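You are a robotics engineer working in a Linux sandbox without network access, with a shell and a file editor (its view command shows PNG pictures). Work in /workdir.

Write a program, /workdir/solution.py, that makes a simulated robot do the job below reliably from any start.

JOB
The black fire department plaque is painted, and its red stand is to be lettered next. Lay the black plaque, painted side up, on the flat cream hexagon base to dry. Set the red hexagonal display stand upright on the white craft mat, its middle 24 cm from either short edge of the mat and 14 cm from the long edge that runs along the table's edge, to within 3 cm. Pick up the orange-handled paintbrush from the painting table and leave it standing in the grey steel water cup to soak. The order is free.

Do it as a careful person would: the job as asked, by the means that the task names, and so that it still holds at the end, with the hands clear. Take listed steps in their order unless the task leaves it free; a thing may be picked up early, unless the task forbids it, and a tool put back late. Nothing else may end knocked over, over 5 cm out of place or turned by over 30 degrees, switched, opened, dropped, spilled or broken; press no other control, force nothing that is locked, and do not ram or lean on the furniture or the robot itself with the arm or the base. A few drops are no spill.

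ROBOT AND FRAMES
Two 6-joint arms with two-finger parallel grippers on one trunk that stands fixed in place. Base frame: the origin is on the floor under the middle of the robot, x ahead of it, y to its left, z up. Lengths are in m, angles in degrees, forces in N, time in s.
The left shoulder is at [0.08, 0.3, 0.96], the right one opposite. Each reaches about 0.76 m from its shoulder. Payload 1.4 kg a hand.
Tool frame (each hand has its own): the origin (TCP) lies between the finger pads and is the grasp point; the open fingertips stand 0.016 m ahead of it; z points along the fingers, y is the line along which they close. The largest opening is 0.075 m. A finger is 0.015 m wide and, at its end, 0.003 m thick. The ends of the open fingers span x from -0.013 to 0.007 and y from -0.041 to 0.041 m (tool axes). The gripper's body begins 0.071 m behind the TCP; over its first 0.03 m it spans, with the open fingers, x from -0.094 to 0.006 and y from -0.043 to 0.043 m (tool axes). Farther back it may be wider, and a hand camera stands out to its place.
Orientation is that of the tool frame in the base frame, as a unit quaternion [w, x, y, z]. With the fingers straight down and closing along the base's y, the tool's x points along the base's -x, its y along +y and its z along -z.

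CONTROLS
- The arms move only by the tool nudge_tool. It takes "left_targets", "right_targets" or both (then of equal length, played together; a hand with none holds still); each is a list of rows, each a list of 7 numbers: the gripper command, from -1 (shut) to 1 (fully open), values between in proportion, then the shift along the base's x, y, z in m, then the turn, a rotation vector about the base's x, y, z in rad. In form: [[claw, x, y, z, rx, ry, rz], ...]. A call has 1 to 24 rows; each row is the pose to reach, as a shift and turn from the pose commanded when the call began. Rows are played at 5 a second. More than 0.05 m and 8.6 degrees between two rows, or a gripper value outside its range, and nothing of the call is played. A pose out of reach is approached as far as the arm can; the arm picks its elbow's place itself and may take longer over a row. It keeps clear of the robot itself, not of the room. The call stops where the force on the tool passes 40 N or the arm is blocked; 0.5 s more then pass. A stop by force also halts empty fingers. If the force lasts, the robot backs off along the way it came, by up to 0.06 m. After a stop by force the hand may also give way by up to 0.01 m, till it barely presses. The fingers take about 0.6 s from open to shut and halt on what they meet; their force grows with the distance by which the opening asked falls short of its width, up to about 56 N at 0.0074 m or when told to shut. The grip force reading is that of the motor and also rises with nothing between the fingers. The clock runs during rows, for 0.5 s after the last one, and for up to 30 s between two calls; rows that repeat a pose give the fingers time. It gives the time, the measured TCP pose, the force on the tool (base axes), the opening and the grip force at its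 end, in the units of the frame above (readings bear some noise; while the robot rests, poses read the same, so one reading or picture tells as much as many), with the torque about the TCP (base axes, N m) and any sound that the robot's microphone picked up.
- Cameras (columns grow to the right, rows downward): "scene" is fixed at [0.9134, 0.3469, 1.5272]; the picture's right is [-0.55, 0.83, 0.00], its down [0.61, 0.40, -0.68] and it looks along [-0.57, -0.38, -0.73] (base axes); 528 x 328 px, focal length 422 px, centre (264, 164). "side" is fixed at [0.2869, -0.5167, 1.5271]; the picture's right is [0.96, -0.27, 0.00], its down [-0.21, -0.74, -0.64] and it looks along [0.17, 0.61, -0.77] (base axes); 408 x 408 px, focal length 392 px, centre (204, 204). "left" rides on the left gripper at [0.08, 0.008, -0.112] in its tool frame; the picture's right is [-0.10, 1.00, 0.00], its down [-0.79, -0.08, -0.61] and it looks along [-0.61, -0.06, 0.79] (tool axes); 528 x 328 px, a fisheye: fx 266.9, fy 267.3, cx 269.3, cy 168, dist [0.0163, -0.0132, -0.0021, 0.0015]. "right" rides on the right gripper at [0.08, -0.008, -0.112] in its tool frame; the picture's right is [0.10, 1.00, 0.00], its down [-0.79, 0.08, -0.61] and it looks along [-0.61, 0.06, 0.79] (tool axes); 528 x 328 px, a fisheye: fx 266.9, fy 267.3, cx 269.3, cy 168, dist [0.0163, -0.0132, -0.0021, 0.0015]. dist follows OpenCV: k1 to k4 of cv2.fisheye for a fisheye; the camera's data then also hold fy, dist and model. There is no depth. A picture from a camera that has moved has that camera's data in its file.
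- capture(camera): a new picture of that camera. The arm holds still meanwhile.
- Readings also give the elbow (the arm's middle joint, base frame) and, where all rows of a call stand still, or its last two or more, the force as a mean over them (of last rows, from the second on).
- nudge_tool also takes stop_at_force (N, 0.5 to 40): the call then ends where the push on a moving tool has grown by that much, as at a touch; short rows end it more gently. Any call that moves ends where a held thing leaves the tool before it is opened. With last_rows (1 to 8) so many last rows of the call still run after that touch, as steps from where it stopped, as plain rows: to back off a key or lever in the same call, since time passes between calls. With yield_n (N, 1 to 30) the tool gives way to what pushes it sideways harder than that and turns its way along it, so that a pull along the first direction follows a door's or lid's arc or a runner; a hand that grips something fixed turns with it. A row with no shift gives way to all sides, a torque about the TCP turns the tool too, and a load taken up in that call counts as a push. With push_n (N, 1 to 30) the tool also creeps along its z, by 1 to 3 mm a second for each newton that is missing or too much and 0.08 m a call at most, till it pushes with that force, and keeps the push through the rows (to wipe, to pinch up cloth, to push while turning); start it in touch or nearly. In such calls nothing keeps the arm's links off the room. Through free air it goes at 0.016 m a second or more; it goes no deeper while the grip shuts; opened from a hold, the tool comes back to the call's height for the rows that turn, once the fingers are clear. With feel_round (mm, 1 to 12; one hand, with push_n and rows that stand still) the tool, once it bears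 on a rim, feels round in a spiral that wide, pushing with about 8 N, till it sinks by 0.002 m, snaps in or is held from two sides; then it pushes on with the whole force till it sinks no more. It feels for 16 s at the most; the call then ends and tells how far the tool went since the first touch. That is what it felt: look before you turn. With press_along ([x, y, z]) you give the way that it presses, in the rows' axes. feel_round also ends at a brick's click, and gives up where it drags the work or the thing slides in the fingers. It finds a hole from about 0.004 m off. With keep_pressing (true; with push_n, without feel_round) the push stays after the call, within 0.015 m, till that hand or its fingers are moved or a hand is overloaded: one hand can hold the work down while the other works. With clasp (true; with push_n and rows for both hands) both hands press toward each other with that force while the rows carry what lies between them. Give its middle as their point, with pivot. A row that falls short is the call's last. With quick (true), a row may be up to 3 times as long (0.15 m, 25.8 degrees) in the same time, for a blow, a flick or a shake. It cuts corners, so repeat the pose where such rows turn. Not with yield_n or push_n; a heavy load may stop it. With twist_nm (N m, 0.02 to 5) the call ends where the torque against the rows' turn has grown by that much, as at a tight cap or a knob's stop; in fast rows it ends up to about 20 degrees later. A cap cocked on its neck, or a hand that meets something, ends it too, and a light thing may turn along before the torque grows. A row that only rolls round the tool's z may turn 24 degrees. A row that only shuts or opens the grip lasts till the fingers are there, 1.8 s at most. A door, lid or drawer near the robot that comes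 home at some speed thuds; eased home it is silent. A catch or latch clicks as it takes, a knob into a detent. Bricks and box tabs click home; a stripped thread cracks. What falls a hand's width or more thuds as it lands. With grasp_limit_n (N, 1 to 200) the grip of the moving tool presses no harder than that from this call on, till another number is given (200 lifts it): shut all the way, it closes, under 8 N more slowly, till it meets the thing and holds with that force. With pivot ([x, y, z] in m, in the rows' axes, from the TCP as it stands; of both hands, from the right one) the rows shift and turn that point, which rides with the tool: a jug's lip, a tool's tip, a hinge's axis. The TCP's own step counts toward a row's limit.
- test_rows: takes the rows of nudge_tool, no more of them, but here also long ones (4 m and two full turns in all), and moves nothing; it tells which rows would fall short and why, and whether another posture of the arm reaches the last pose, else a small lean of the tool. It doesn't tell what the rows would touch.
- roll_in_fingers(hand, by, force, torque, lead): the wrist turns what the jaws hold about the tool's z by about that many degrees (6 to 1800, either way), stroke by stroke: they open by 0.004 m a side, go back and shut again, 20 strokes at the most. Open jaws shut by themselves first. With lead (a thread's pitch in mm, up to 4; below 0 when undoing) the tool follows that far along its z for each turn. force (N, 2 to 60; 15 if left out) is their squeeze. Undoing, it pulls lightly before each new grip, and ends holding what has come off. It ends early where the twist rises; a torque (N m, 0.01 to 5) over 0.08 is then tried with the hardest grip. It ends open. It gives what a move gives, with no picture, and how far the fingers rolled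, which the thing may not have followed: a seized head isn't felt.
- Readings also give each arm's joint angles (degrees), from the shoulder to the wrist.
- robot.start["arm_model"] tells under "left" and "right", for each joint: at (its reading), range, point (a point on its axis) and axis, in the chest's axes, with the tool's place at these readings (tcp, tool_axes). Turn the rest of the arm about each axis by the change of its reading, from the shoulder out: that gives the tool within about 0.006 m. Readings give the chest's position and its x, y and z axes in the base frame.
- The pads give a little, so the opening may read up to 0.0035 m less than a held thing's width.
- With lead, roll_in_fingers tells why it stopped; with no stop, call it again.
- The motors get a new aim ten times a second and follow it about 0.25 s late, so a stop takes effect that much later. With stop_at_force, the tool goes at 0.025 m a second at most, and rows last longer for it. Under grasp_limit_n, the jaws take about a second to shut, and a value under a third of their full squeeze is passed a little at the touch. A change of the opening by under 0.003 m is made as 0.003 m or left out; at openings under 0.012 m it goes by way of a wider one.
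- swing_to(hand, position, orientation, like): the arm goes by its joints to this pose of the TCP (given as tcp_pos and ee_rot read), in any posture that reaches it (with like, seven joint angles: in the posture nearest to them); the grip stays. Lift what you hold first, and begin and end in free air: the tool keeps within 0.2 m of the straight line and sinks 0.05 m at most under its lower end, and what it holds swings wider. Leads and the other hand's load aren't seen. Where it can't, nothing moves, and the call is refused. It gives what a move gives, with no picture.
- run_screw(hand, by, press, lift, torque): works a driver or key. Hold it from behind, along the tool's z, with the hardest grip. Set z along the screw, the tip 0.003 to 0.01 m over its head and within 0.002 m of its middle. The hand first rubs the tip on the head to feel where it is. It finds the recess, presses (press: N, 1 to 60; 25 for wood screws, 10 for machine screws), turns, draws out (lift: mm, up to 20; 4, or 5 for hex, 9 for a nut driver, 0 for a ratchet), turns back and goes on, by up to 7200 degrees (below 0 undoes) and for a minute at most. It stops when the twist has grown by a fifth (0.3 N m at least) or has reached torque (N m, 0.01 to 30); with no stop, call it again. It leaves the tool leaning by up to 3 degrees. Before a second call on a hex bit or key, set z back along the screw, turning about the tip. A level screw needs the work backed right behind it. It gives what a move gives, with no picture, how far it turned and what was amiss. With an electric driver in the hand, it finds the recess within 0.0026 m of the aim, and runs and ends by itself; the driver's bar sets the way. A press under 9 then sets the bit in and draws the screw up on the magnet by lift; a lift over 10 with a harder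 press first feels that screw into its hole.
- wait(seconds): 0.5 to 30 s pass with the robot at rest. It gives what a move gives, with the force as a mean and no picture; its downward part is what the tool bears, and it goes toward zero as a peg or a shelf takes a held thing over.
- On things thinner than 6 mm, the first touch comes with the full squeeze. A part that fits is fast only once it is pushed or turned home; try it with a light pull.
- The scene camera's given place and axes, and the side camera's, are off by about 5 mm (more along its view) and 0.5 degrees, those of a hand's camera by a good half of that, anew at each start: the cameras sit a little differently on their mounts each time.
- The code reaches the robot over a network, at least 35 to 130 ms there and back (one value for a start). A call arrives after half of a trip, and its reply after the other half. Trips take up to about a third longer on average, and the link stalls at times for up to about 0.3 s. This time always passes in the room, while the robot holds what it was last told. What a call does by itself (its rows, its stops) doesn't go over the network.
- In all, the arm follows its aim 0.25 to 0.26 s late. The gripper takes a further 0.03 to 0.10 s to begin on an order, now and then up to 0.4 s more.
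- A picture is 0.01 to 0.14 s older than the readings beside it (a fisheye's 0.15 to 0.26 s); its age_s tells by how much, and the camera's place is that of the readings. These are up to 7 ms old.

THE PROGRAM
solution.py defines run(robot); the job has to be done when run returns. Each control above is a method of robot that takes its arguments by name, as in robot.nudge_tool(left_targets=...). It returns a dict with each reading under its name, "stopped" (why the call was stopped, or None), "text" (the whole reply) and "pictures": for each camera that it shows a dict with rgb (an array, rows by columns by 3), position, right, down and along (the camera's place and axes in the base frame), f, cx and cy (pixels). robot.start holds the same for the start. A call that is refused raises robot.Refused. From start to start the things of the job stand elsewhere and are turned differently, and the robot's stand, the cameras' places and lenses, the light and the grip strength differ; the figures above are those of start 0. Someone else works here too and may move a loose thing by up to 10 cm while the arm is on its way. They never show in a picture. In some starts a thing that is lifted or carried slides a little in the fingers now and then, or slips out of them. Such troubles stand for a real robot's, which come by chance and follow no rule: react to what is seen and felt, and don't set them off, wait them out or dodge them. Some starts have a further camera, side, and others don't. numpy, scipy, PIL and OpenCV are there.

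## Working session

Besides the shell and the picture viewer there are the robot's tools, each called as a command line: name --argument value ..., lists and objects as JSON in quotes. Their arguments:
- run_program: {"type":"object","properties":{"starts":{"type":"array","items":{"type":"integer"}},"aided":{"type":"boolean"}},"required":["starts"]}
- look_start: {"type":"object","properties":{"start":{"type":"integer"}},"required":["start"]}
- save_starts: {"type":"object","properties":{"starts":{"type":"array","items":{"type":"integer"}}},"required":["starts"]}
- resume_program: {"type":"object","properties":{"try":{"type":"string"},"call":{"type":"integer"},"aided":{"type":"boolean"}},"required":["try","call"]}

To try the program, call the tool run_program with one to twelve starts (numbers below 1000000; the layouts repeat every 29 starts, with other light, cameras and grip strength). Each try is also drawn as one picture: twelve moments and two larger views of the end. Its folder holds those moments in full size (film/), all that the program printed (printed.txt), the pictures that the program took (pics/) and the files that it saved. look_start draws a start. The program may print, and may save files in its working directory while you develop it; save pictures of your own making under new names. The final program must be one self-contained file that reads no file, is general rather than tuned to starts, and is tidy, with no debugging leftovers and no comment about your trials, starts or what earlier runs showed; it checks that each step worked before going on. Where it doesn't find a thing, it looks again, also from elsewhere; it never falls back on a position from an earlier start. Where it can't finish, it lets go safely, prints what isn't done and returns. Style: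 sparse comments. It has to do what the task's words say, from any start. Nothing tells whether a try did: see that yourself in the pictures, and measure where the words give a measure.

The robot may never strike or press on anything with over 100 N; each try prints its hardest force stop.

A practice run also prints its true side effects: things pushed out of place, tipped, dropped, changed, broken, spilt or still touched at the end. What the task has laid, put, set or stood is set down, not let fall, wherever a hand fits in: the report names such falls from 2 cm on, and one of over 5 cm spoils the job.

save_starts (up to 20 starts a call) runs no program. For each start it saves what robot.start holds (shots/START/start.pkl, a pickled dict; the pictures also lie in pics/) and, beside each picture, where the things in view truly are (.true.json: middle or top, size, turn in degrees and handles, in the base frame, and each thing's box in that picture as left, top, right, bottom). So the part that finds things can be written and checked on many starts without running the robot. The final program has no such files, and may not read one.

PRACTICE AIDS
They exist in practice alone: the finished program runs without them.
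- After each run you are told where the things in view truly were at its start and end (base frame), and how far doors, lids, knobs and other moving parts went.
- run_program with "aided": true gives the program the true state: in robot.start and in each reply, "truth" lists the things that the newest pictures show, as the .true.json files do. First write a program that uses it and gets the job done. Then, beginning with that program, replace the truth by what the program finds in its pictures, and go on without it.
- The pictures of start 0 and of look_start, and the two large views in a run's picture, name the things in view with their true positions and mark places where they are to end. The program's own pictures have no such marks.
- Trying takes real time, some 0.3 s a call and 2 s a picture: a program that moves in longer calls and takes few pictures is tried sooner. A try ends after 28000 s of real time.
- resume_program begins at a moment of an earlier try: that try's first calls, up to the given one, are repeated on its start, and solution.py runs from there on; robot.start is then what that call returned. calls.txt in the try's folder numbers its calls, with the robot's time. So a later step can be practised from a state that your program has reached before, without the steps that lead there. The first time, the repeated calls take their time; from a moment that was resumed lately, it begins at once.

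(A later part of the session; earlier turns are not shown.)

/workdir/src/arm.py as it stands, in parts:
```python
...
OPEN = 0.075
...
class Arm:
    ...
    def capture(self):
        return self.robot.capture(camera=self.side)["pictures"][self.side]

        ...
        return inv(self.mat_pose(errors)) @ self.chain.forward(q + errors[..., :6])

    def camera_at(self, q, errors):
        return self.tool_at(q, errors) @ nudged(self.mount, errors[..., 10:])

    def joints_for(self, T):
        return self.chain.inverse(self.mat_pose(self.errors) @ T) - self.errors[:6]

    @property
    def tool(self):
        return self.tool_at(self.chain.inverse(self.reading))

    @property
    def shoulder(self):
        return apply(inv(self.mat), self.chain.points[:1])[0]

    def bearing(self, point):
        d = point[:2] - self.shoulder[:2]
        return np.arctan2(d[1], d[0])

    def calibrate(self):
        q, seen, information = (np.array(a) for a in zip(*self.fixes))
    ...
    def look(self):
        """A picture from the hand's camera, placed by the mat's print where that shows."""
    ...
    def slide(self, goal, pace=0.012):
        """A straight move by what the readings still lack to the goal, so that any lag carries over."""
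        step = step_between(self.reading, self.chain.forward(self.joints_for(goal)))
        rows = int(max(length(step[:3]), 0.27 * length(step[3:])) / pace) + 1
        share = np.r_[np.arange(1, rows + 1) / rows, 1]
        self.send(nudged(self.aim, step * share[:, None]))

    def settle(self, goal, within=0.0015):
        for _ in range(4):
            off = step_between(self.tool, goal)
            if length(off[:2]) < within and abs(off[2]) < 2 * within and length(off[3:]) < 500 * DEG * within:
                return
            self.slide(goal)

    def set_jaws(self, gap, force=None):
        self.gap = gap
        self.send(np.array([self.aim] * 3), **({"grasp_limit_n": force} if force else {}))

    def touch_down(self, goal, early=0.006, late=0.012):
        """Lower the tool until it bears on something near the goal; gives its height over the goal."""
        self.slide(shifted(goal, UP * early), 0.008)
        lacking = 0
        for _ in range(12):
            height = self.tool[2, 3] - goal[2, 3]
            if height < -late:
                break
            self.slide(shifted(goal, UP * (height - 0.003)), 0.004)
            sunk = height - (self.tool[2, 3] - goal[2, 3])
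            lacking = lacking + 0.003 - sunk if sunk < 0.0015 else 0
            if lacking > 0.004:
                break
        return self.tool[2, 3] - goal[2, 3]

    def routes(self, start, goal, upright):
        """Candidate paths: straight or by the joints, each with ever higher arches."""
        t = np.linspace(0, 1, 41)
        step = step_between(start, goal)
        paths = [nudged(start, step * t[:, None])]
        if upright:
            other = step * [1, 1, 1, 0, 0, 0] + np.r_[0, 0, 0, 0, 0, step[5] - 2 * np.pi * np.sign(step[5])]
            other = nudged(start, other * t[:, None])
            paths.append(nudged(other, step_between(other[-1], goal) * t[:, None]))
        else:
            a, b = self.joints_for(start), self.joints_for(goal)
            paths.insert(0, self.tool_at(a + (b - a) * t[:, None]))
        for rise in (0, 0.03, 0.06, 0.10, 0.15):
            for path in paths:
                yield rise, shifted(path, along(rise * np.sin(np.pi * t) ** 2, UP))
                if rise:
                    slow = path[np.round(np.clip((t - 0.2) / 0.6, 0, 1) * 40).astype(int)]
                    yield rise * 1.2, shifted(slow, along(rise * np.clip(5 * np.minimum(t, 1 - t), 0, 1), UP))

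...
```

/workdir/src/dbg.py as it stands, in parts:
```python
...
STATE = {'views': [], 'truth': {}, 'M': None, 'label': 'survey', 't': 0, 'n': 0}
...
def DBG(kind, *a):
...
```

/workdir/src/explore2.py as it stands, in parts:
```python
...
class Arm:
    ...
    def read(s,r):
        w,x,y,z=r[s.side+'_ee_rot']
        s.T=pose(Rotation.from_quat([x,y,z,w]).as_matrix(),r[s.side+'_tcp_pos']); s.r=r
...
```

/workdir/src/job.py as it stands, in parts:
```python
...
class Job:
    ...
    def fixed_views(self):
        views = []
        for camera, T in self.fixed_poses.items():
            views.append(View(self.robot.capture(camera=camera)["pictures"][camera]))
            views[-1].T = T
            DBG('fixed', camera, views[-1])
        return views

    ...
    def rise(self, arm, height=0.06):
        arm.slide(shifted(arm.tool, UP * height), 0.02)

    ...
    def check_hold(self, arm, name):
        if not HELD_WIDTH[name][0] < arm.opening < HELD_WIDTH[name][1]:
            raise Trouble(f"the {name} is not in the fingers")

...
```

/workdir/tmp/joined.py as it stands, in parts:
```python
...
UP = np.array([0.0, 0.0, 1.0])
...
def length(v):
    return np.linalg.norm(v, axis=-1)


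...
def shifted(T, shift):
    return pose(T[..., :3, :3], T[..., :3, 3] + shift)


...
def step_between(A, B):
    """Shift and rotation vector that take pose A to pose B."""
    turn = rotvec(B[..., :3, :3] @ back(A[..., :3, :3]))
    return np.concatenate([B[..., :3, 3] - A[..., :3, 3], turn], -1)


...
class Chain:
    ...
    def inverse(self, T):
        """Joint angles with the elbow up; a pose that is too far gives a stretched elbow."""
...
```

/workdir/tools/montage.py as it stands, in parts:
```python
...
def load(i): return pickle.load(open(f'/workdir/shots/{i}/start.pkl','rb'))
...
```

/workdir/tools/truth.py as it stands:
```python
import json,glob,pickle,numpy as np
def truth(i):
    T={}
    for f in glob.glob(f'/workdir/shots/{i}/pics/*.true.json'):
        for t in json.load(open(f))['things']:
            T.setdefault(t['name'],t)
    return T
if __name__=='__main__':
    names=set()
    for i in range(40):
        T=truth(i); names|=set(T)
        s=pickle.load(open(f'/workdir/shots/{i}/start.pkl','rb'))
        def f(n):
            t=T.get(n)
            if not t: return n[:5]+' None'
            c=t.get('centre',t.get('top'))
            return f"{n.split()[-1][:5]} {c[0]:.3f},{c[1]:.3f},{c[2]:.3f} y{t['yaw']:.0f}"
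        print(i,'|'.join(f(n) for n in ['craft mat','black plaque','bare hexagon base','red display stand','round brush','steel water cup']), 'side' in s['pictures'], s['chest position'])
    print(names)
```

```bash
cd /workdir && cat src/plan.py src/job.py src/dbg.py src/aided.py tools/common.py
```

```text
# ---------------------------------------------------------------- grasps and placings

PLAQUE = (0.061, 0.074, 0.004)
BASE_RADIUS, BASE_HEIGHT = 0.042, 0.014
STAND_RADIUS, STAND_FOOT, STAND_HEIGHT, STAND_GRIP = 0.051, 0.014, 0.075, 0.030
BRUSH_LENGTH, BRUSH_RADIUS = 0.180, 0.0045
CUP_RADIUS, CUP_RIM, CUP_RISE = 0.041, 0.088, 0.11
STAND_GOAL = np.array([0.0, 0.14 - MAT_SIZE[1] / 2])
APPROACH_GAP = {"plaque": OPEN, "stand": 0.058, "brush": 0.036}
LOADS = {
    "plaque": np.array([[x, y, 0.004, 0.004] for x, y in rectangle(*PLAQUE[:2])]),
    "stand": np.array([[x, y, 0.01, 0.01] for x, y in polygon(STAND_RADIUS - 0.008, 6)]),
    "brush": np.array([[x, 0, BRUSH_RADIUS, BRUSH_RADIUS] for x in np.linspace(-0.09, 0.09, 7)]),
}


def pinch(heading, lean, spot):
    """Tool poses whose finger ends rest on the surface at spot."""
    R = downward(heading, lean)
    ends = apply(pose(R, np.zeros(3)), FINGER_END)
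    low = ends[..., 2].min(-1)
    share = np.maximum(0.004 - (ends[..., 2] - low[..., None]), 0.0005)
    middle = (ends * share[..., None]).sum(-2) / share.sum(-1)[..., None]
    return pose(R, spot - middle * [1, 1, 0] - along(low, UP))


def holds_for(name, relay=False):
    """Ways to hold a thing, as tool poses in its own frame, and how awkward each one is."""
    if name == "brush":
        heading, lean, x = grid([0, np.pi], np.arange(-30, 41, 10) * DEG, [0, 0.025, -0.025, -0.05] if relay else [-0.04, -0.055])
        return pinch(heading, lean, along(x, [1, 0, 0])), 1.2 * lean ** 2 + 6 * abs(x - x[0])
    if name == "plaque":
        heading, lean = grid([np.pi / 2, -np.pi / 2], np.arange(-10, 41, 5) * DEG)
        return pinch(heading, lean, np.zeros(3)), 2 * lean ** 2
    heading, lean = grid([np.pi / 2, -np.pi / 2], np.arange(-10, 46, 5) * DEG)
    R = downward(heading, lean)
    return pose(R, 0.062 * UP - turned(R, [-0.005, 0, -0.004])), (lean - 10 * DEG) ** 2


def hover(T, height):
    """Above a grasp and a little behind it, where the camera sees the thing clear of the fingers."""
    behind = unit(np.cross(UP, T[..., :3, 1]))
    return shifted(T, height * (UP + 0.3 * behind))


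def load_in_tool(name, hold):
    balls = LOADS[name]
    return np.column_stack([apply(inv(hold), balls[:, :3]), balls[:, 3]])


def level_placings(spot, z):
    return flat_pose(np.column_stack(grid(spot[0], spot[1], np.arange(0, 360, 10) * DEG)), z)


def cup_placings(cup):
    """Poses of the brush with its tip on the cup's floor, and how awkward each one is."""
    slant, toward, spin = grid(np.array([8, 16, 23]) * DEG, np.arange(0, 360, 30) * DEG, np.arange(0, 360, 15) * DEG)
    R = rot(along(toward, UP)) @ rot(along(slant + np.pi / 2, [0, 1, 0])) @ rot(along(spin, [1, 0, 0]))
    tip = np.array([*cup[:2], 0.003]) - level(toward) * (0.5 * CUP_RIM * np.tan(slant))[:, None]
    return pose(R, tip - turned(R, [BRUSH_LENGTH / 2, 0, BRUSH_RADIUS])), 8 * (slant - 16 * DEG) ** 2


def placing_costs(arm, name, hold, placings, posts, rise):
    T, gap = placings @ hold, APPROACH_GAP[name]
    cost = arm.strain(T, posts, gap, np.zeros((0, 4)))
    some = np.isfinite(cost)
    cost[some] += 0.5 * arm.strain(shifted(T[some], UP * rise), posts, gap, np.zeros((0, 4)))
    return cost


def grasp_costs(arm, name, T, posts):
    gap, empty = APPROACH_GAP[name], np.zeros((0, 4))
    return arm.strain(T, posts, gap, empty) + 0.5 * arm.strain(hover(T, 0.055), posts, gap, empty)


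def plan_carry(arms, name, thing, placings, extra, posts, rise, relay=False):
    """The cheapest (cost, arm, hold, placing) that takes the thing to one of the placings."""
    holds, awkward = holds_for(name, relay)
    best = np.inf, None, None, None
    for arm in arms:
        first = grasp_costs(arm, name, thing @ holds, posts) + awkward
        for k in np.argsort(first):
            if first[k] >= best[0]:
                break
            swing = arm.joints_for(placings @ holds[k]) - arm.joints_for(thing @ holds[k])
            cost = first[k] + extra + placing_costs(arm, name, holds[k], placings, posts, rise) + 0.05 * length(swing) ** 2
            if cost.min() < best[0]:
                best = cost.min(), arm, holds[k], placings[cost.argmin()]
    return best


def relay_placings(arms, cup, posts):
    """Places on the mat's free middle for the brush, each with the cost of going on to the cup."""
    placings = flat_pose(np.column_stack(grid(np.arange(0, 0.15, 0.035), np.arange(-0.09, 0.04, 0.03), np.arange(0, 360, 20) * DEG)))
    points = apply(placings, LOADS["brush"][:, :3])
    inside = -box_gap(points[..., :2], [-0.07, -0.16], [0.215, 0.16])
    placings = placings[np.min([inside] + [post_gap(points, np.array(p)) for p in posts], (0, 2)) > 0.015]
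    onward, (ends, extra) = np.full(len(placings), np.inf), cup_placings(cup)
    for arm in arms:
        for hold, awkward in zip(*holds_for("brush")):
            last = (placing_costs(arm, "brush", hold, ends, posts, CUP_RISE) + extra).min()
            if last < 3:
                onward = np.minimum(onward, last + awkward + grasp_costs(arm, "brush", placings @ hold, posts))
    return placings, onward


# ---------------------------------------------------------------- the job

GRIP_FORCE = {"plaque": 25, "stand": 18, "brush": 25}
HELD_WIDTH = {"plaque": (0.055, 0.065), "stand": (0.022, 0.036), "brush": (0.0015, 0.011)}
BULK = {"plaque": (0.045, 0.004), "base": (BASE_RADIUS, 0.018), "stand": (STAND_RADIUS, STAND_HEIGHT), "cup": (CUP_RADIUS, CUP_RIM)}


class Job:
    def __init__(self, robot):
        self.robot, self.at = robot, {}
        self.fixed = [c for c in ("scene", "side") if c in robot.start["pictures"]]
        self.mat, self.fixed_poses = self.place_mat()
        self.arms = [Arm(robot, side, self.mat) for side in ("left", "right")]

    def place_mat(self):
        for z in TABLE_HEIGHTS:
            fits = {c: find_mat(View(self.robot.start["pictures"][c]), z) for c in self.fixed}
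            fits = {c: fit for c, fit in fits.items() if fit[2] > 220}
            if fits:
                mats = np.array([fit[0] for fit in fits.values()])
                return nudged(mats[0], step_between(mats[0], mats).mean(0)), {c: fit[1] for c, fit in fits.items()}
        raise Trouble("the mat is not to be seen")

    def fixed_views(self):
        views = []
        for camera, T in self.fixed_poses.items():
            views.append(View(self.robot.capture(camera=camera)["pictures"][camera]))
            views[-1].T = T
            DBG('fixed', camera, views[-1])
        return views

    def posts(self, *but):
        return [[*self.at[name][:2], *BULK[name]] for name in BULK if name in self.at and name not in but]

    def other(self, arm):
        return self.arms[arm is self.arms[0]]

    def park(self, arm):
        rest = inv(self.mat) @ pose(downward(0, 0), arm.chain.points[0] * [1, 1, 0] + arm.chest * UP + [0.22, 0, 0.03])
        if length(step_between(arm.tool, rest)) > 0.1:
            arm.travel(rest, self.posts())

    def rise(self, arm, height=0.06):
        arm.slide(shifted(arm.tool, UP * height), 0.02)

    def survey(self):
        views = self.fixed_views()
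        for arm in self.arms:
            self.rise(arm)
        for arm, targets in zip(self.arms, [[(0.0, 0.03), (0.05, 0.08), (-0.02, 0.08)], [(0.12, -0.02), (0.1, 0.0), (0.25, -0.04)]]):
            for target, turn in zip(targets, (0, 0.7, -0.5) if arm.side == 'right' else (0, 0.5, 1.3)):
                target = np.array([*target, 0])
                tall = [[0, 0, 2, 0.1]]
                arm.travel(arm.viewpoint(target, tall, arm.bearing(target) + turn, 0.32), tall)
                views.append(arm.look())
            arm.travel(inv(self.mat) @ pose(downward(0, 0), arm.chain.points[0] * [1, 1, 0] + arm.chest * UP + [0.22, 0, 0.03]), tall)
        for name in ("plaque", "base", "stand", "brush", "cup"):
            self.see(name, views)

    def pick(self, name, plan):
        """Plan, look from above, plan again if the thing has moved, and grip it."""
        for _ in range(5):
            cost, arm, hold, placing = plan()
            DBG('plan', name, cost, arm, hold, placing)
            if arm is None:
                raise Trouble(f"the {name} is out of reach")
            planned = self.at[name]
            self.park(self.other(arm))
            arm.gap = APPROACH_GAP[name]
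            arm.travel(hover(flat_pose(planned) @ hold, 0.06), self.posts())
            self.see(name, [arm.look()])
            if length(self.at[name][:2] - planned[:2]) > 0.015:
                continue
            arm.slide(hover(flat_pose(self.at[name]) @ hold, 0.028))
            self.see(name, [arm.look()])
            if length(self.at[name][:2] - planned[:2]) < 0.015:
                break
            self.rise(arm, 0.04)
        else:
            raise Trouble(f"the {name} keeps moving")
        grasp = flat_pose(self.at[name]) @ hold
        arm.slide(shifted(grasp, UP * 0.022))
        arm.slide(shifted(grasp, UP * 0.012))
        arm.settle(shifted(grasp, UP * 0.011))
        if name == "stand":
            arm.slide(grasp)
        else:
            DBG('say', 'touch', arm.touch_down(grasp))
        DBG('at', arm, grasp)
        arm.set_jaws(0, GRIP_FORCE[name])
        hold = inv(flat_pose(self.at[name])) @ arm.tool
        DBG('say', 'opening', arm.opening)
        self.check_hold(arm, name)
        arm.load = load_in_tool(name, hold)
        arm.slide(shifted(grasp, UP * 0.035), 0.008)
        self.check_hold(arm, name)
        arm.look()
        return arm, hold, placing

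    def check_hold(self, arm, name):
        if not HELD_WIDTH[name][0] < arm.opening < HELD_WIDTH[name][1]:
            raise Trouble(f"the {name} is not in the fingers")

    def put_down(self, arm, name, hold, placing):
        goal = placing @ hold
        arm.slide(shifted(goal, UP * 0.015))
        arm.settle(shifted(goal, UP * 0.013), 0.002)
        self.check_hold(arm, name)
        DBG('say', 'touch', arm.touch_down(goal))
        DBG('at', arm, goal)
        arm.set_jaws(min(OPEN, arm.opening + 0.008))
        arm.set_jaws(APPROACH_GAP[name])
        arm.load = arm.load[:0]

    def carry_level(self, name, plan):
        arm, hold, placing = self.pick(name, plan)
        arm.travel(shifted(placing @ hold, UP * 0.028), self.posts(name, "base"), True, 0.018)
        self.check_hold(arm, name)
        view = arm.look()
        if name == "plaque":
            self.see("base", [view])
            placing[:2, 3] = self.at["base"][:2]
        self.put_down(arm, name, hold, placing)
        arm.slide(shifted(arm.tool, UP * 0.02), 0.008)
        arm.slide(hover(arm.tool, 0.045))
        self.see(name, [arm.look()])

    def lay_plaque(self):
        self.carry_level("plaque", lambda: plan_carry(self.arms, "plaque", flat_pose(self.at["plaque"]), level_placings(self.at["base"], BASE_HEIGHT), 0, self.posts("plaque", "base"), 0.03))

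    def set_stand(self):
        self.carry_level("stand", lambda: plan_carry(self.arms, "stand", flat_pose(self.at["stand"]), level_placings(STAND_GOAL, 0), 0, self.posts("stand"), 0.03))

    def soak_brush(self):
        def direct():
            return plan_carry(self.arms, "brush", flat_pose(self.at["brush"]), *cup_placings(self.at["cup"]), self.posts(), CUP_RISE)

        def relay():
            return plan_carry(self.arms, "brush", flat_pose(self.at["brush"]), *relay_placings(self.arms, self.at["cup"], self.posts()), self.posts(), 0.03, True)

        if direct()[0] > 1.2 and relay()[0] < direct()[0] + 0.5:
            self.carry_level("brush", relay)
        arm, hold, placing = self.pick("brush", direct)
        cup = self.at["cup"]
        above = shifted(placing @ hold, UP * CUP_RISE)
        watcher = self.other(arm)
        busy = self.posts() + arm.as_posts(arm.tool) + arm.as_posts(above)
        arm.travel(above, self.posts(), False, 0.018)
        self.check_hold(arm, "brush")
        busy = self.posts() + arm.as_posts(above) + arm.as_posts(placing @ hold)
        watcher.travel(watcher.viewpoint(np.array([*cup[:2], 0.1]), busy, None, 0.3), busy)
        self.see("cup", [watcher.look(), arm.look()] + self.fixed_views())
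        placing[:2, 3] += self.at["cup"][:2] - cup[:2]
        arm.travel(shifted(placing @ hold, UP * CUP_RISE), self.posts(), False, 0.018)
        arm.settle(shifted(placing @ hold, UP * CUP_RISE), 0.003)
        arm.slide(shifted(placing @ hold, UP * 0.05))
        self.put_down(arm, "brush", hold, placing)
        watcher.look()
        arm.slide(shifted(arm.tool, -0.05 * arm.tool[:3, 2] + 0.01 * UP), 0.01)
        self.at["brush"] = self.at["cup"]
        BULK["brush"] = (0.08, 0.17)
        self.rise(arm, 0.07)
        self.see("brush", [watcher.look()] + self.fixed_views())
        self.park(watcher)
        self.park(arm)


def run(robot):
    robot = Spy(robot)
    job = Job(robot)
    DBG('job', job)
    try:
        job.survey()
        for step in (job.lay_plaque, job.soak_brush, job.set_stand):
            try:
                step()
            except Trouble as trouble:
                print("TROUBLE", trouble)
                for arm in job.arms:
                    arm.look()
                    arm.set_jaws(0.05 if arm.gap < 0.05 and arm.opening < 0.04 else OPEN)
                    arm.load = arm.load[:0]
                    job.rise(arm, 0.03)
        for arm in job.arms:
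            job.park(arm)
        job.fixed_views()
    finally:
        DBG('end')


import pickle
np.set_printoptions(precision=1, suppress=True, linewidth=200)
NAMES = {'plaque': 'black plaque', 'base': 'bare hexagon base', 'stand': 'red display stand', 'brush': 'round brush', 'cup': 'steel water cup'}
STATE = {'views': [], 'truth': {}, 'M': None, 'label': 'survey', 't': 0, 'n': 0}
SC = np.array([1e3] * 3 + [57.3] * 3)


def take_truth(reply):
    things = reply.get('truth') or []
    if isinstance(things, dict):
        things = things.get('things', [])
    T = {t['name']: t for t in things}
    if STATE['M'] is None and 'craft mat' in T:
        t = T['craft mat']
        STATE['M'] = flat_pose([*t['top'][:2], t['yaw'] * DEG], t['top'][2]) @ pose(np.eye(3), [0.002, 0.0195, 0])
        STATE['yaw'] = t['yaw']
    STATE['fresh'] = []
    for k, n in NAMES.items():
        if n in T and 'centre' in T[n] and STATE['M'] is not None:
            p = apply(inv(STATE['M']), [T[n]['centre']])[0]
            new = np.r_[p[:2], (T[n]['yaw'] - STATE['yaw']) * DEG, p[2], T[n].get('tilt', 0)]
            old = STATE['truth'].get(k)
            if old is not None and (length((new - old)[[0, 1, 3]]) > 0.003 or abs(new[4] - old[4]) > 2):
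                print(f'      truth: {k} now', new * [1e3, 1e3, 57.3, 1e3, 1], 'was', old * [1e3, 1e3, 57.3, 1e3, 1])
            STATE['truth'][k] = new
            STATE['fresh'].append(k)


class Spy:
    def __init__(self, robot):
        self.robot, self.start = robot, robot.start
        self.Refused = robot.Refused
        take_truth(robot.start)

    def capture(self, **k):
        r = self.robot.capture(**k)
        STATE['n'] += 1
        take_truth(r)
        return r

    def __getattr__(self, name):
        def call(**k):
            r = getattr(self.robot, name)(**k)
            STATE['n'] += 1
            STATE['t'] = r.get('time_s', STATE['t'])
            return r
        return call


def keep(view, **more):
    STATE['views'].append(dict(jpg=cv2.imencode('.png', view.rgb.astype(np.uint8))[1], f=view.f, c=view.c, dist=view.dist, T=view.T, told=view.told, free=cv2.imencode('.png', view.free.astype(np.uint8))[1],
                               truth=dict(STATE['truth']), fresh=list(STATE['fresh']), label=STATE['label'], n=STATE['n'], **more))


def DBG(kind, *a):
    tag = f"[{STATE['n']} {STATE['t']:.0f}s]"
    if kind == 'look':
        arm, view, q, guess, fit, in_sight = a
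        print(tag, f'look#{len(STATE["views"])}', arm.side[0], 'placed' if view.placed else 'NOT', f'{fit[1]:.0f}/{in_sight:.0f}', 'innov', step_between(guess, fit[0]) * SC, 'res', step_between(view.T, fit[0]) * SC)
        keep(view, cam=arm.side, fit=fit, q=q, tool=arm.tool, opening=arm.opening, errors=arm.errors.copy(), mount=arm.mount, placed=view.placed)
    elif kind == 'fixed':
        keep(a[1], cam=a[0])
    elif kind == 'send':
        arm, reply, off, n = a
        f = reply[arm.side + '_contact_force']
        extra = {k: v for k, v in reply.items() if 'sound' in k or 'heard' in k}
        if reply['stopped'] or length(off[:3]) > 0.014 or length(np.array(f)) > 12 or extra:
            print(tag, 'send', arm.side[0], n, off * SC, f, reply['stopped'], extra)
    elif kind == 'travel':
        if a[2] > 0.5:
            print(tag, 'travel', a[0].side[0], a[1][:3, 3] * 1e3, 'cost', round(a[2], 2))
    elif kind == 'plan':
        name, cost, arm, hold, placing = a
        STATE['label'] = name
        print(tag, 'PLAN', name, round(cost, 2), *([arm.side, 'lean', round(np.degrees(np.arcsin(-hold[2, 0]))), 'A' if hold[0, 0] < 0 else 'B', 'to', placing[:3, 3] * 1e3] if arm else []))
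    elif kind == 'at':
        print(tag, 'at goal', step_between(a[1], a[0].tool) * SC)
    elif kind == 'say':
        print(tag, *[round(x * 1e3, 1) if isinstance(x, float) else x for x in a])
    elif kind == 'job':
        STATE['job'] = a[0]
    elif kind == 'end':
        for arm in STATE['job'].arms:
            print(arm.side, arm.errors * np.r_[[57.3] * 6, [1e3] * 3, 57.3, SC])
        pickle.dump(dict(views=STATE['views'], mat=STATE['job'].mat, M=STATE['M']), open('views.pkl', 'wb'))


def see_truth(self, name, views):
    self.at[name] = STATE['truth'][name][:3].copy()
Job.see = see_truth
import sys,glob,json,pickle,os
sys.path[:0]=['/workdir/tools']
from montage import *
from truth import truth
def src(*names):
    g={}
    exec(compile(''.join(open(f'/workdir/src/{n}.py').read() for n in names),'/workdir/tmp/joined.py','exec'),g)
    open('/workdir/tmp/joined.py','w').write(''.join(open(f'/workdir/src/{n}.py').read() for n in names))
    return g
def runpic(f):
    p=json.load(open(f[:-4]+'.json')); p['rgb']=cv2.imread(f)[...,::-1].copy(); return p
def true_mat(t,g):
    return g['flat_pose']([*t['top'][:2],np.radians(t['yaw'])],t['top'][2])@g['pose'](np.eye(3),[0.002,0.0195,0])
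```

```bash
cd /workdir && ls runs/005_start0 && cat runs/005_start0/printed.txt && cat runs/005_start0/calls.txt | head -100; cat tools/montage.py tools/truth.py
```

```text
calls.txt
film
film.png
pics
printed.txt
solution.py
views.pkl
[6 7s] look#2 l placed 388/554 innov [ 4.7 -0.5  1.3  1.5 -3.  -5.2] res [-0.  -0.1 -0.   0.  -0.  -0. ]
[8 10s] look#3 l placed 304/431 innov [ 0.3  0.7  0.3 -0.4 -0.1 -0.4] res [-0.1  0.5  0.  -0.1 -0.  -0.1]
[10 13s] look#4 l placed 310/453 innov [-1.2  3.1  0.1 -0.  -0.6 -0.1] res [-0.5  0.9  0.2 -0.1 -0.2 -0.1]
[13 20s] look#5 r placed 434/643 innov [ 8.7 -1.   1.4  1.1 -1.4  2.4] res [ 0. -0. -0.  0. -0.  0.]
[15 22s] look#6 r placed 409/631 innov [-0.5  0.  -0.7  0.1  0.1  0.1] res [-0.  -0.1 -0.3  0.   0.   0. ]
[17 26s] look#7 r placed 269/376 innov [-2.   1.5  0.4 -0.1  0.1  0.4] res [ 0.4  0.4  0.  -0.   0.1  0.2]
[18 29s] PLAN plaque 0.2 left lean 0 A to [ 77.9 109.9  14. ]
[20 33s] look#8 l placed 319/448 innov [-1.4  0.2  0.2  0.2 -0.2  0.2] res [-0.2 -0.   0.   0.  -0.1  0.1]
      truth: plaque now [  62.3  -13.1 -110.     2.     0. ] was [   0.8  -16.7 -110.     2.     0. ]
[22 34s] look#9 l placed 287/399 innov [ 0.   0.8  0.  -0.   0.1  0. ] res [-0.   0.2  0.   0.   0.   0. ]
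[23 36s] PLAN plaque 0.16 left lean 0 A to [ 77.9 109.9  14. ]
[25 37s] look#10 l placed 289/403 innov [-0.1  0.4 -0.4  0.1  0.   0. ] res [-0.1  0.1 -0.2  0.1  0.   0. ]
[27 38s] look#11 l placed 253/357 innov [-0.1  0.7 -0.2 -0.   0.1  0. ] res [-0.   0.3 -0.1  0.   0.1 -0. ]
[35 46s] touch 0.5
[35 46s] at goal [ 1.   0.2  0.5  0.1 -0.3  0.2]
[36 48s] opening 59.8
[37 51s] send l 6 [-1.5  1.9 -5.5  0.4  0.7  0.1] [-0.7, 0.7, -0.3] stopped in row 6 (left hand): the held thing left the tool; the commanded pose is now the measured one {}
TROUBLE the left arm was stopped: stopped in row 6 (left hand): the held thing left the tool; the commanded pose is now the measured one
      truth: plaque now [  54.6  -12.4 -111.     2.     0. ] was [  62.3  -13.1 -110.     2.     0. ]
[38 51s] look#12 l placed 252/350 innov [ 0.8 -1.  -0.1  0.1  0.1 -0.2] res [ 0.4 -0.4 -0.1  0.1  0.1 -0.1]
[41 53s] look#13 r placed 340/603 innov [ 1.3  6.3  5.1  1.   0.2 -0.3] res [ 0.2  4.5  3.   0.6 -0.  -0.1]
[43 56s] PLAN brush 0.7 left lean -30 B to [382.4 -17.4  90.1]
[45 60s] look#14 l placed 356/539 innov [-0.8  2.5 -3.   0.1  0.5  0.3] res [ 0.2  0.1 -1.6  0.2  0.2  0.1]
[47 61s] look#15 l placed 355/487 innov [ 0.3  0.7 -0.9  0.2  0.2  0.1] res [ 0.1  0.2 -0.7  0.2  0.1  0.1]
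[56 70s] touch 10.9
[56 70s] at goal [ 1.9  0.1 10.9 -0.2 -0.7 -0. ]
[57 73s] opening 0.0
TROUBLE the brush is not in the fingers
[58 73s] look#16 l placed 346/456 innov [ 0.2 -1.1 -1.4  0.2  0.1 -0.1] res [ 0.1 -0.5 -1.   0.2  0.1 -0.1]
[61 76s] look#17 r placed 321/635 innov [ 0.4  4.   0.6  0.8  0.  -0.1] res [-0.5  1.1 -0.4  0.3 -0.1 -0. ]
[63 78s] send r 3 [  1.8  -2.1 -18.7  -0.6  -0.2  -0.4] [-2.8, 0.9, -3.6] None {}
[63 78s] PLAN stand 0.23 left lean 35 A to [  0.  -24.5   0. ]
[66 87s] look#18 l placed 76/140 innov [ 1.  -1.7  0.5  0.1 -0.4 -0.4] res [-0.3 -1.1  0.9  0.  -0.2 -0.3]
[68 88s] look#19 l placed 101/176 innov [ 0.1 -2.   1.1  0.  -0.2 -0.4] res [-0.2 -0.9  0.9 -0.  -0.2 -0.3]
[72 92s] at goal [-0.3 -0.7 -0.3  0.1 -0.1 -0.1]
[73 96s] opening 30.6
      truth: stand now [-87.6 133.9   8.   67.    2. ] was [-80.5 136.8   9.   37.    0. ]
[75 97s] look#20 l placed 91/172 innov [-0.6 -0.2  0.9 -0.1 -0.1 -0.1] res [-0.2 -0.1  0.7 -0.1 -0.1 -0.1]
      truth: stand now [ -7.7 -23.7 -20.   66.    0. ] was [-87.6 133.9   8.   67.    2. ]
[77 100s] look#21 l placed 286/531 innov [-0.   2.2  0.8 -0.2  0.2  0.1] res [ 0.1  0.8  0.6 -0.1  0.1  0.1]
[81 105s] touch 4.8
[81 105s] at goal [ 1.4  1.2  4.8  0.5 -0.2 -0.3]
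      truth: stand now [ -5.5 -20.2 -23.   40.    4. ] was [ -7.7 -23.7 -20.   66.    0. ]
[86 111s] look#22 l placed 356/559 innov [-0.3  1.   0.  -0.   0.1  0. ] res [-0.2  0.7  0.1 -0.1  0.1  0. ]
left [ -0.    0.2   0.2  -4.   -0.6  -5.6   8.1   7.7 -10.1  -0.3  -0.1  -2.9  -0.3  -0.1   0.4   0.1]
right [-0.   0.6 -0.1 -1.7 -0.5 -2.7 -2.7  5.2 -5.4  0.   2.2  3.3 -2.9  0.1 -0.3 -0.1]
1 2.3 s capture
2 2.4 s capture
3 3.8 s nudge_tool
4 5.3 s nudge_tool
5 7.1 s nudge_tool
6 7.2 s capture
7 9.8 s nudge_tool
8 9.8 s capture
9 12.9 s nudge_tool
10 12.9 s capture
11 16.4 s nudge_tool
12 19.8 s nudge_tool
13 19.8 s capture
14 22.0 s nudge_tool
15 22.1 s capture
16 25.7 s nudge_tool
17 25.8 s capture
18 29.4 s nudge_tool
19 32.6 s nudge_tool
20 32.6 s capture
21 34.2 s nudge_tool
22 34.3 s capture
23 35.5 s nudge_tool
24 36.9 s nudge_tool
25 37.0 s capture
26 38.4 s nudge_tool
27 38.5 s capture
28 39.5 s nudge_tool
29 40.4 s nudge_tool
30 41.4 s nudge_tool
31 42.4 s nudge_tool
32 43.3 s nudge_tool
33 44.3 s nudge_tool
34 45.3 s nudge_tool
35 46.3 s nudge_tool
36 48.2 s nudge_tool
37 50.7 s nudge_tool
38 50.8 s capture
39 52.2 s nudge_tool
40 53.4 s nudge_tool
41 53.4 s capture
42 54.8 s nudge_tool
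43 55.9 s nudge_tool
44 59.6 s nudge_tool
45 59.7 s capture
46 61.3 s nudge_tool
47 61.4 s capture
48 62.5 s nudge_tool
49 63.5 s nudge_tool
50 64.5 s nudge_tool
51 65.5 s nudge_tool
52 66.4 s nudge_tool
53 67.4 s nudge_tool
54 68.4 s nudge_tool
55 69.3 s nudge_tool
56 70.4 s nudge_tool
57 73.1 s nudge_tool
58 73.1 s capture
59 74.7 s nudge_tool
60 75.9 s nudge_tool
61 76.0 s capture
62 77.2 s nudge_tool
63 77.9 s nudge_tool
64 83.3 s nudge_tool
65 86.7 s nudge_tool
66 86.8 s capture
67 88.4 s nudge_tool
68 88.4 s capture
69 89.4 s nudge_tool
70 90.4 s nudge_tool
71 91.4 s nudge_tool
72 92.3 s nudge_tool
73 95.5 s nudge_tool
74 97.3 s nudge_tool
75 97.3 s capture
76 100.5 s nudge_tool
77 100.6 s capture
78 101.8 s nudge_tool
79 103.0 s nudge_tool
80 104.0 s nudge_tool
81 104.9 s nudge_tool
82 106.3 s nudge_tool
83 107.7 s nudge_tool
84 109.0 s nudge_tool
85 110.6 s nudge_tool
86 110.7 s capture
87 113.3 s nudge_tool
88 113.4 s capture
89 113.4 s capture
import pickle,numpy as np,cv2,sys
def load(i): return pickle.load(open(f'/workdir/shots/{i}/start.pkl','rb'))
def mont(ims,n):
    h=max(i.shape[0] for i in ims); w=max(i.shape[1] for i in ims)
    R=(len(ims)+n-1)//n
    o=np.zeros((R*h,n*w,3),np.uint8)
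    for k,i in enumerate(ims):
        o[k//n*h:k//n*h+i.shape[0],k%n*w:k%n*w+i.shape[1]]=i
    return o
if __name__=='__main__':
    cam=sys.argv[1]; ids=eval(sys.argv[2]); n=int(sys.argv[3]); sc=float(sys.argv[4]) if len(sys.argv)>4 else 1
    ims=[]
    for i in ids:
        s=load(i)
        if cam not in s['pictures']: continue
        im=s['pictures'][cam]['rgb'][...,::-1].copy()
        im=cv2.resize(im,None,fx=sc,fy=sc,interpolation=cv2.INTER_CUBIC)
        cv2.putText(im,str(i),(5,20),0,0.7,(0,255,0),2)
        ims.append(im)
    cv2.imwrite('/workdir/tmp/m.png',mont(ims,n))
import json,glob,pickle,numpy as np
def truth(i):
    T={}
    for f in glob.glob(f'/workdir/shots/{i}/pics/*.true.json'):
        for t in json.load(open(f))['things']:
            T.setdefault(t['name'],t)
    return T
if __name__=='__main__':
    names=set()
    for i in range(40):
        T=truth(i); names|=set(T)
        s=pickle.load(open(f'/workdir/shots/{i}/start.pkl','rb'))
        def f(n):
            t=T.get(n)
            if not t: return n[:5]+' None'
            c=t.get('centre',t.get('top'))
            return f"{n.split()[-1][:5]} {c[0]:.3f},{c[1]:.3f},{c[2]:.3f} y{t['yaw']:.0f}"
        print(i,'|'.join(f(n) for n in ['craft mat','black plaque','bare hexagon base','red display stand','round brush','steel water cup']), 'side' in s['pictures'], s['chest position'])
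    print(names)
```

```bash
cd /workdir && cp solution.py old/solution_dev1.py && cat > solution.py <<'EOF'
import numpy as np
def show(tag, r):
    print(tag, r['time_s'], r['left_tcp_pos'], r['left_contact_force'], r['left_opening'], r['stopped'])
def run(robot):
    print(robot.start.keys())
    if 'left_tcp_pos' in robot.start: show('start', robot.start)
    c = -0.04
    for k in range(3):
        r = robot.nudge_tool(left_targets=[[c,0,0,0,0,0,0]]*8, push_n=2, press_along=[0,0,-1]); show('push', r)
    print(r['text'])
    r = robot.nudge_tool(left_targets=[[-1,0,0,0,0,0,0]]*3, grasp_limit_n=25); show('shut', r)
    for k in range(6):
        r = robot.nudge_tool(left_targets=[[-1,0,0,0.005,0,0,0]]*2); show('up', r)
    robot.capture(camera='left')
EOF
```

```text
(no output)
```

resume_program --try "005_start0" --call 49

```text
start 0: the program ran to its end; ended at 79 s after 11 calls; force stops 0; side effects: round brush is still touched; picture: runs/006_start0/film.png
truly, at the start (base frame, m): black plaque middle [0.379, 0.163, 0.764], turned -155.0 degrees; bare hexagon base middle [0.523, 0.198, 0.769], turned -45.0 degrees; red display stand middle [0.43, 0.329, 0.799], turned -36.0 degrees; craft mat top [0.375, 0.163, 0.762], turned -45.0 degrees; round brush middle [0.502, 0.072, 0.766], turned 51.0 degrees; steel water cup middle [0.657, -0.101, 0.805], turned -142.0 degrees; crumpled paper towel middle [0.318, 0.397, 0.772], its own corners [[0.335, 0.375, 0.77], [0.342, 0.408, 0.769], [0.3, 0.417, 0.764], [0.295, 0.387, 0.769]], 57% lying open; paint palette middle [0.28, 0.28, 0.767], turned -24.0 degrees; nozzle cap middle [0.58, 0.309, 0.891], turned -100.0 degrees; bottle cap middle [0.551, 0.387, 0.831], turned -129.0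 degrees; monkey bust middle [0.462, 0.45, 0.806], turned -45.0 degrees; bottle cap middle [0.576, 0.268, 0.824], turned -133.0 degrees; used paper towel middle [0.364, 0.461, 0.772], its own corners [[0.397, 0.453, 0.767], [0.369, 0.492, 0.773], [0.339, 0.479, 0.763], [0.353, 0.433, 0.766]], 71% lying open; water squeeze bottle middle [0.58, 0.309, 0.819], turned -100.0 degrees; thinner bottle middle [0.551, 0.387, 0.794], turned -129.0 degrees; black bottle cap middle [0.427, 0.466, 0.766], turned -45.0 degrees
truly, at the end (base frame, m): black plaque middle [0.42, 0.128, 0.764], turned -156.0 degrees; bare hexagon base middle [0.523, 0.198, 0.769], turned -45.0 degrees; red display stand middle [0.43, 0.329, 0.799], turned -36.0 degrees; craft mat top [0.375, 0.163, 0.762], turned -45.0 degrees; round brush middle [0.499, 0.073, 0.769], turned 51.0 degrees; steel water cup middle [0.657, -0.101, 0.805], turned -142.0 degrees; rinse cup middle [0.586, 0.035, 0.786], turned 105.0 degrees; gesso pot middle [0.609, -0.019, 0.791], turned -135.0 degrees; pot lid middle [0.609, -0.019, 0.82], turned -135.0 degrees; tape scrap middle [0.495, -0.131, 0.762], its own corners [[0.483, -0.149, 0.76], [0.516, -0.126, 0.762], [0.507, -0.113, 0.762], [0.474, -0.136, 0.76]], 100% lying open; white paint bottle middle [0.624, 0.209, 0.79], turned -65.0 degrees; bottle cap middle [0.624, 0.209, 0.824], turned -65.0 degrees; yellow paint bottle middle [0.576, 0.268, 0.79], turned -133.0 degrees; bottle cap middle [0.576, 0.268, 0.824], turned -133.0 degrees; brush cleaner bottle middle [0.719, 0.109, 0.816], turned -135.0 degrees; orange craft paint bottle middle [0.687, 0.177, 0.809], turned -137.0 degrees
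dict_keys(['stopped', 'text', 'time_s', 'left_tcp_pos', 'left_ee_rot', 'left_contact_force', 'left_wrist_torque', 'left_opening', 'left_gripper_force', 'left_joint angles', 'left_elbow', 'right_tcp_pos', 'right_ee_rot', 'right_contact_force', 'right_wrist_torque', 'right_opening', 'right_gripper_force', 'right_joint angles', 'right_elbow', "left joints allow a turn about the tool's z of", 'chest position', 'chest axes', 'pictures', 'arm_model'])
start 63.5 [0.4662, 0.0439, 0.7898] [-3.8, 3.7, 1.7] 0.0354 None
push 65.7 [0.4678, 0.0418, 0.7818] [-3.0, 1.3, 3.3] 0.0354 None
push 67.9 [0.4685, 0.0423, 0.7817] [-3.4, 1.8, 5.3] 0.0354 None
push 70.0 [0.4686, 0.0424, 0.7817] [-4.4, 4.2, 5.0] 0.0354 None
time_s: 70.0
left_tcp_pos: [0.4686, 0.0424, 0.7817]
left_ee_rot: [-0.134, 0.85, 0.445, 0.249]
left_contact_force: [-4.4, 4.2, 5.0]
left_mean force: [-4.85, 4.95, 5.55]
left_wrist_torque: [-0.15, -0.01, -0.02]
left_opening: 0.0354
left_gripper_force: 0.1
left_joint angles: [47.1, 69.5, 0.0, 53.2, 65.6, 121.8, -75.2]
left_elbow: [0.2419, 0.1041, 1.053]
right_tcp_pos: [0.277, -0.2961, 1.0178]
right_ee_rot: [-0.007, 0.029, 1.0, -0.003]
right_contact_force: [-2.8, 0.5, -1.6]
right_mean force: [-2.49, -0.02, -1.8]
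right_wrist_torque: [-0.04, -0.02, 0.01]
right_opening: 0.0751
right_gripper_force: 0.1
right_joint angles: [0.5, -1.3, 0.0, 97.4, 84.7, 90.3, 3.8]
right_elbow: [0.074, -0.3003, 1.224]
left joints allow a turn about the tool's z of: [40.0, -60.0]
chest position: [-0.0001, -0.0, 0.96]
chest axes: [[1.0, 0.0, 0.0001], [0.0, 1.0, 0.0], [-0.0001, 0.0, 1.0]]
shut 72.6 [0.4696, 0.0415, 0.7817] [-4.2, 3.5, 5.6] 0.0061 None
up 73.6 [0.4696, 0.0417, 0.782] [0.9, -1.8, 3.6] 0.0061 None
up 74.5 [0.4694, 0.0418, 0.7821] [-0.6, -1.0, 2.1] 0.0061 None
up 75.5 [0.4689, 0.0417, 0.7823] [1.3, -1.0, 0.8] 0.0061 None
up 76.5 [0.4691, 0.0422, 0.7828] [5.2, -5.9, -0.4] 0.0061 None
up 77.4 [0.4674, 0.043, 0.7829] [3.6, -5.3, -1.8] 0.0061 None
up 78.4 [0.4655, 0.0433, 0.7861] [5.9, -6.8, -1.6] 0.0061 None
```

```bash
cd /workdir && python - <<'EOF'
import re
s=open('src/arm.py').read()
a=s.index('    def touch_down'); b=s.index('    def routes')
s=s[:a]+'''    def touch_down(self, goal, late=0.012):
        """Lower the tool from some 3 cm until it bears on something; gives its height over the goal."""
        free = 0
        for height in (0.02, 0.012, 0.007):
            self.slide(shifted(goal, UP * min(height, self.tool[2, 3] - goal[2, 3] - 0.001)), 0.008)
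            free = max(free, self.lag) if height > 0.01 else free
        for _ in range(14):
            off = step_between(goal, self.tool)
            DBG('say', 'down', *off[:3], 'lag', self.lag, free)
            if off[2] < -late or self.lag > free + (0.0045 if off[2] < 0.003 else 0.012):
                break
            aside = off[2] > 0.004 and length(off[:2]) > 0.003
            self.slide(shifted(goal, UP * (off[2] - (0.0005 if aside else 0.004))), 0.004)
        return self.tool[2, 3] - goal[2, 3]

'''+s[b:]
s=s.replace('''    @property
    def shoulder(self):''','''    @property
    def lag(self):
        return self.reading[2, 3] - self.aim[2, 3]

    @property
    def shoulder(self):''')
open('src/arm.py','w').write(s)
s=open('src/job.py').read()
s=s.replace('''        arm.slide(shifted(grasp, UP * 0.022))
        arm.slide(shifted(grasp, UP * 0.012))
        arm.settle(shifted(grasp, UP * 0.011))
        if name == "stand":
            arm.slide(grasp)
        else:
            DBG('say', 'touch', arm.touch_down(grasp))
        DBG('at', arm, grasp)
''','''        if name == "stand":
            for height in (0.02, 0.008, 0):
                arm.slide(shifted(grasp, UP * height))
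        else:
            DBG('say', 'touch', arm.touch_down(grasp))
        DBG('at', arm, grasp)
        arm.look()
''')
s=s.replace('''        arm.slide(shifted(grasp, UP * 0.035), 0.008)
''','''        arm.slide(shifted(grasp, UP * 0.04), 0.008)
''')
s=s.replace('''        arm.slide(shifted(goal, UP * 0.015))
        arm.settle(shifted(goal, UP * 0.013), 0.002)
        self.check_hold(arm, name)
''','''        self.check_hold(arm, name)
''')
s=s.replace('''            try:
                step()
            except Trouble as trouble:
                print("TROUBLE", trouble)
                for arm in job.arms:
                    arm.look()
                    arm.set_jaws(0.05 if arm.gap < 0.05 and arm.opening < 0.04 else OPEN)
                    arm.load = arm.load[:0]
                    job.rise(arm, 0.03)
''','''            for attempt in range(3):
                try:
                    step()
                    break
                except Trouble as trouble:
                    print("TROUBLE", trouble)
                    for arm in job.arms:
                        if arm.gap == 0:
                            arm.look()
                            arm.set_jaws(0.05 if arm.opening < 0.04 else OPEN)
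                            arm.load = arm.load[:0]
                            job.rise(arm, 0.05)
                            views = [arm.look()] + job.fixed_views()
                            for name in ("plaque", "base", "stand", "brush", "cup"):
                                job.see(name, views)
''')
open('src/job.py','w').write(s)
s=open('src/dbg.py').read()
s=s.replace('''        f = reply[arm.side + '_contact_force']
''','''        f = reply[arm.side + '_contact_force']
        STATE.setdefault('sends', []).append((arm.side, arm.chain.inverse(arm.aim), arm.chain.inverse(arm.reading), f, n, arm.gap, reply['stopped'], reply[arm.side + '_opening']))
        if 'sound' in reply['text'] or 'heard' in reply['text'] or 'thud' in reply['text']:
            print(tag, 'SOUND', [l for l in reply['text'].split('\\n') if 'sound' in l or 'heard' in l or 'thud' in l])
''')
s=s.replace("M=STATE['M']), open","M=STATE['M'], sends=STATE.get('sends')), open")
open('src/dbg.py','w').write(s)
EOF
cat src/{kin,cam,mat,arm,plan,job,dbg,aided}.py > solution.py
```

```text
(no output)
```

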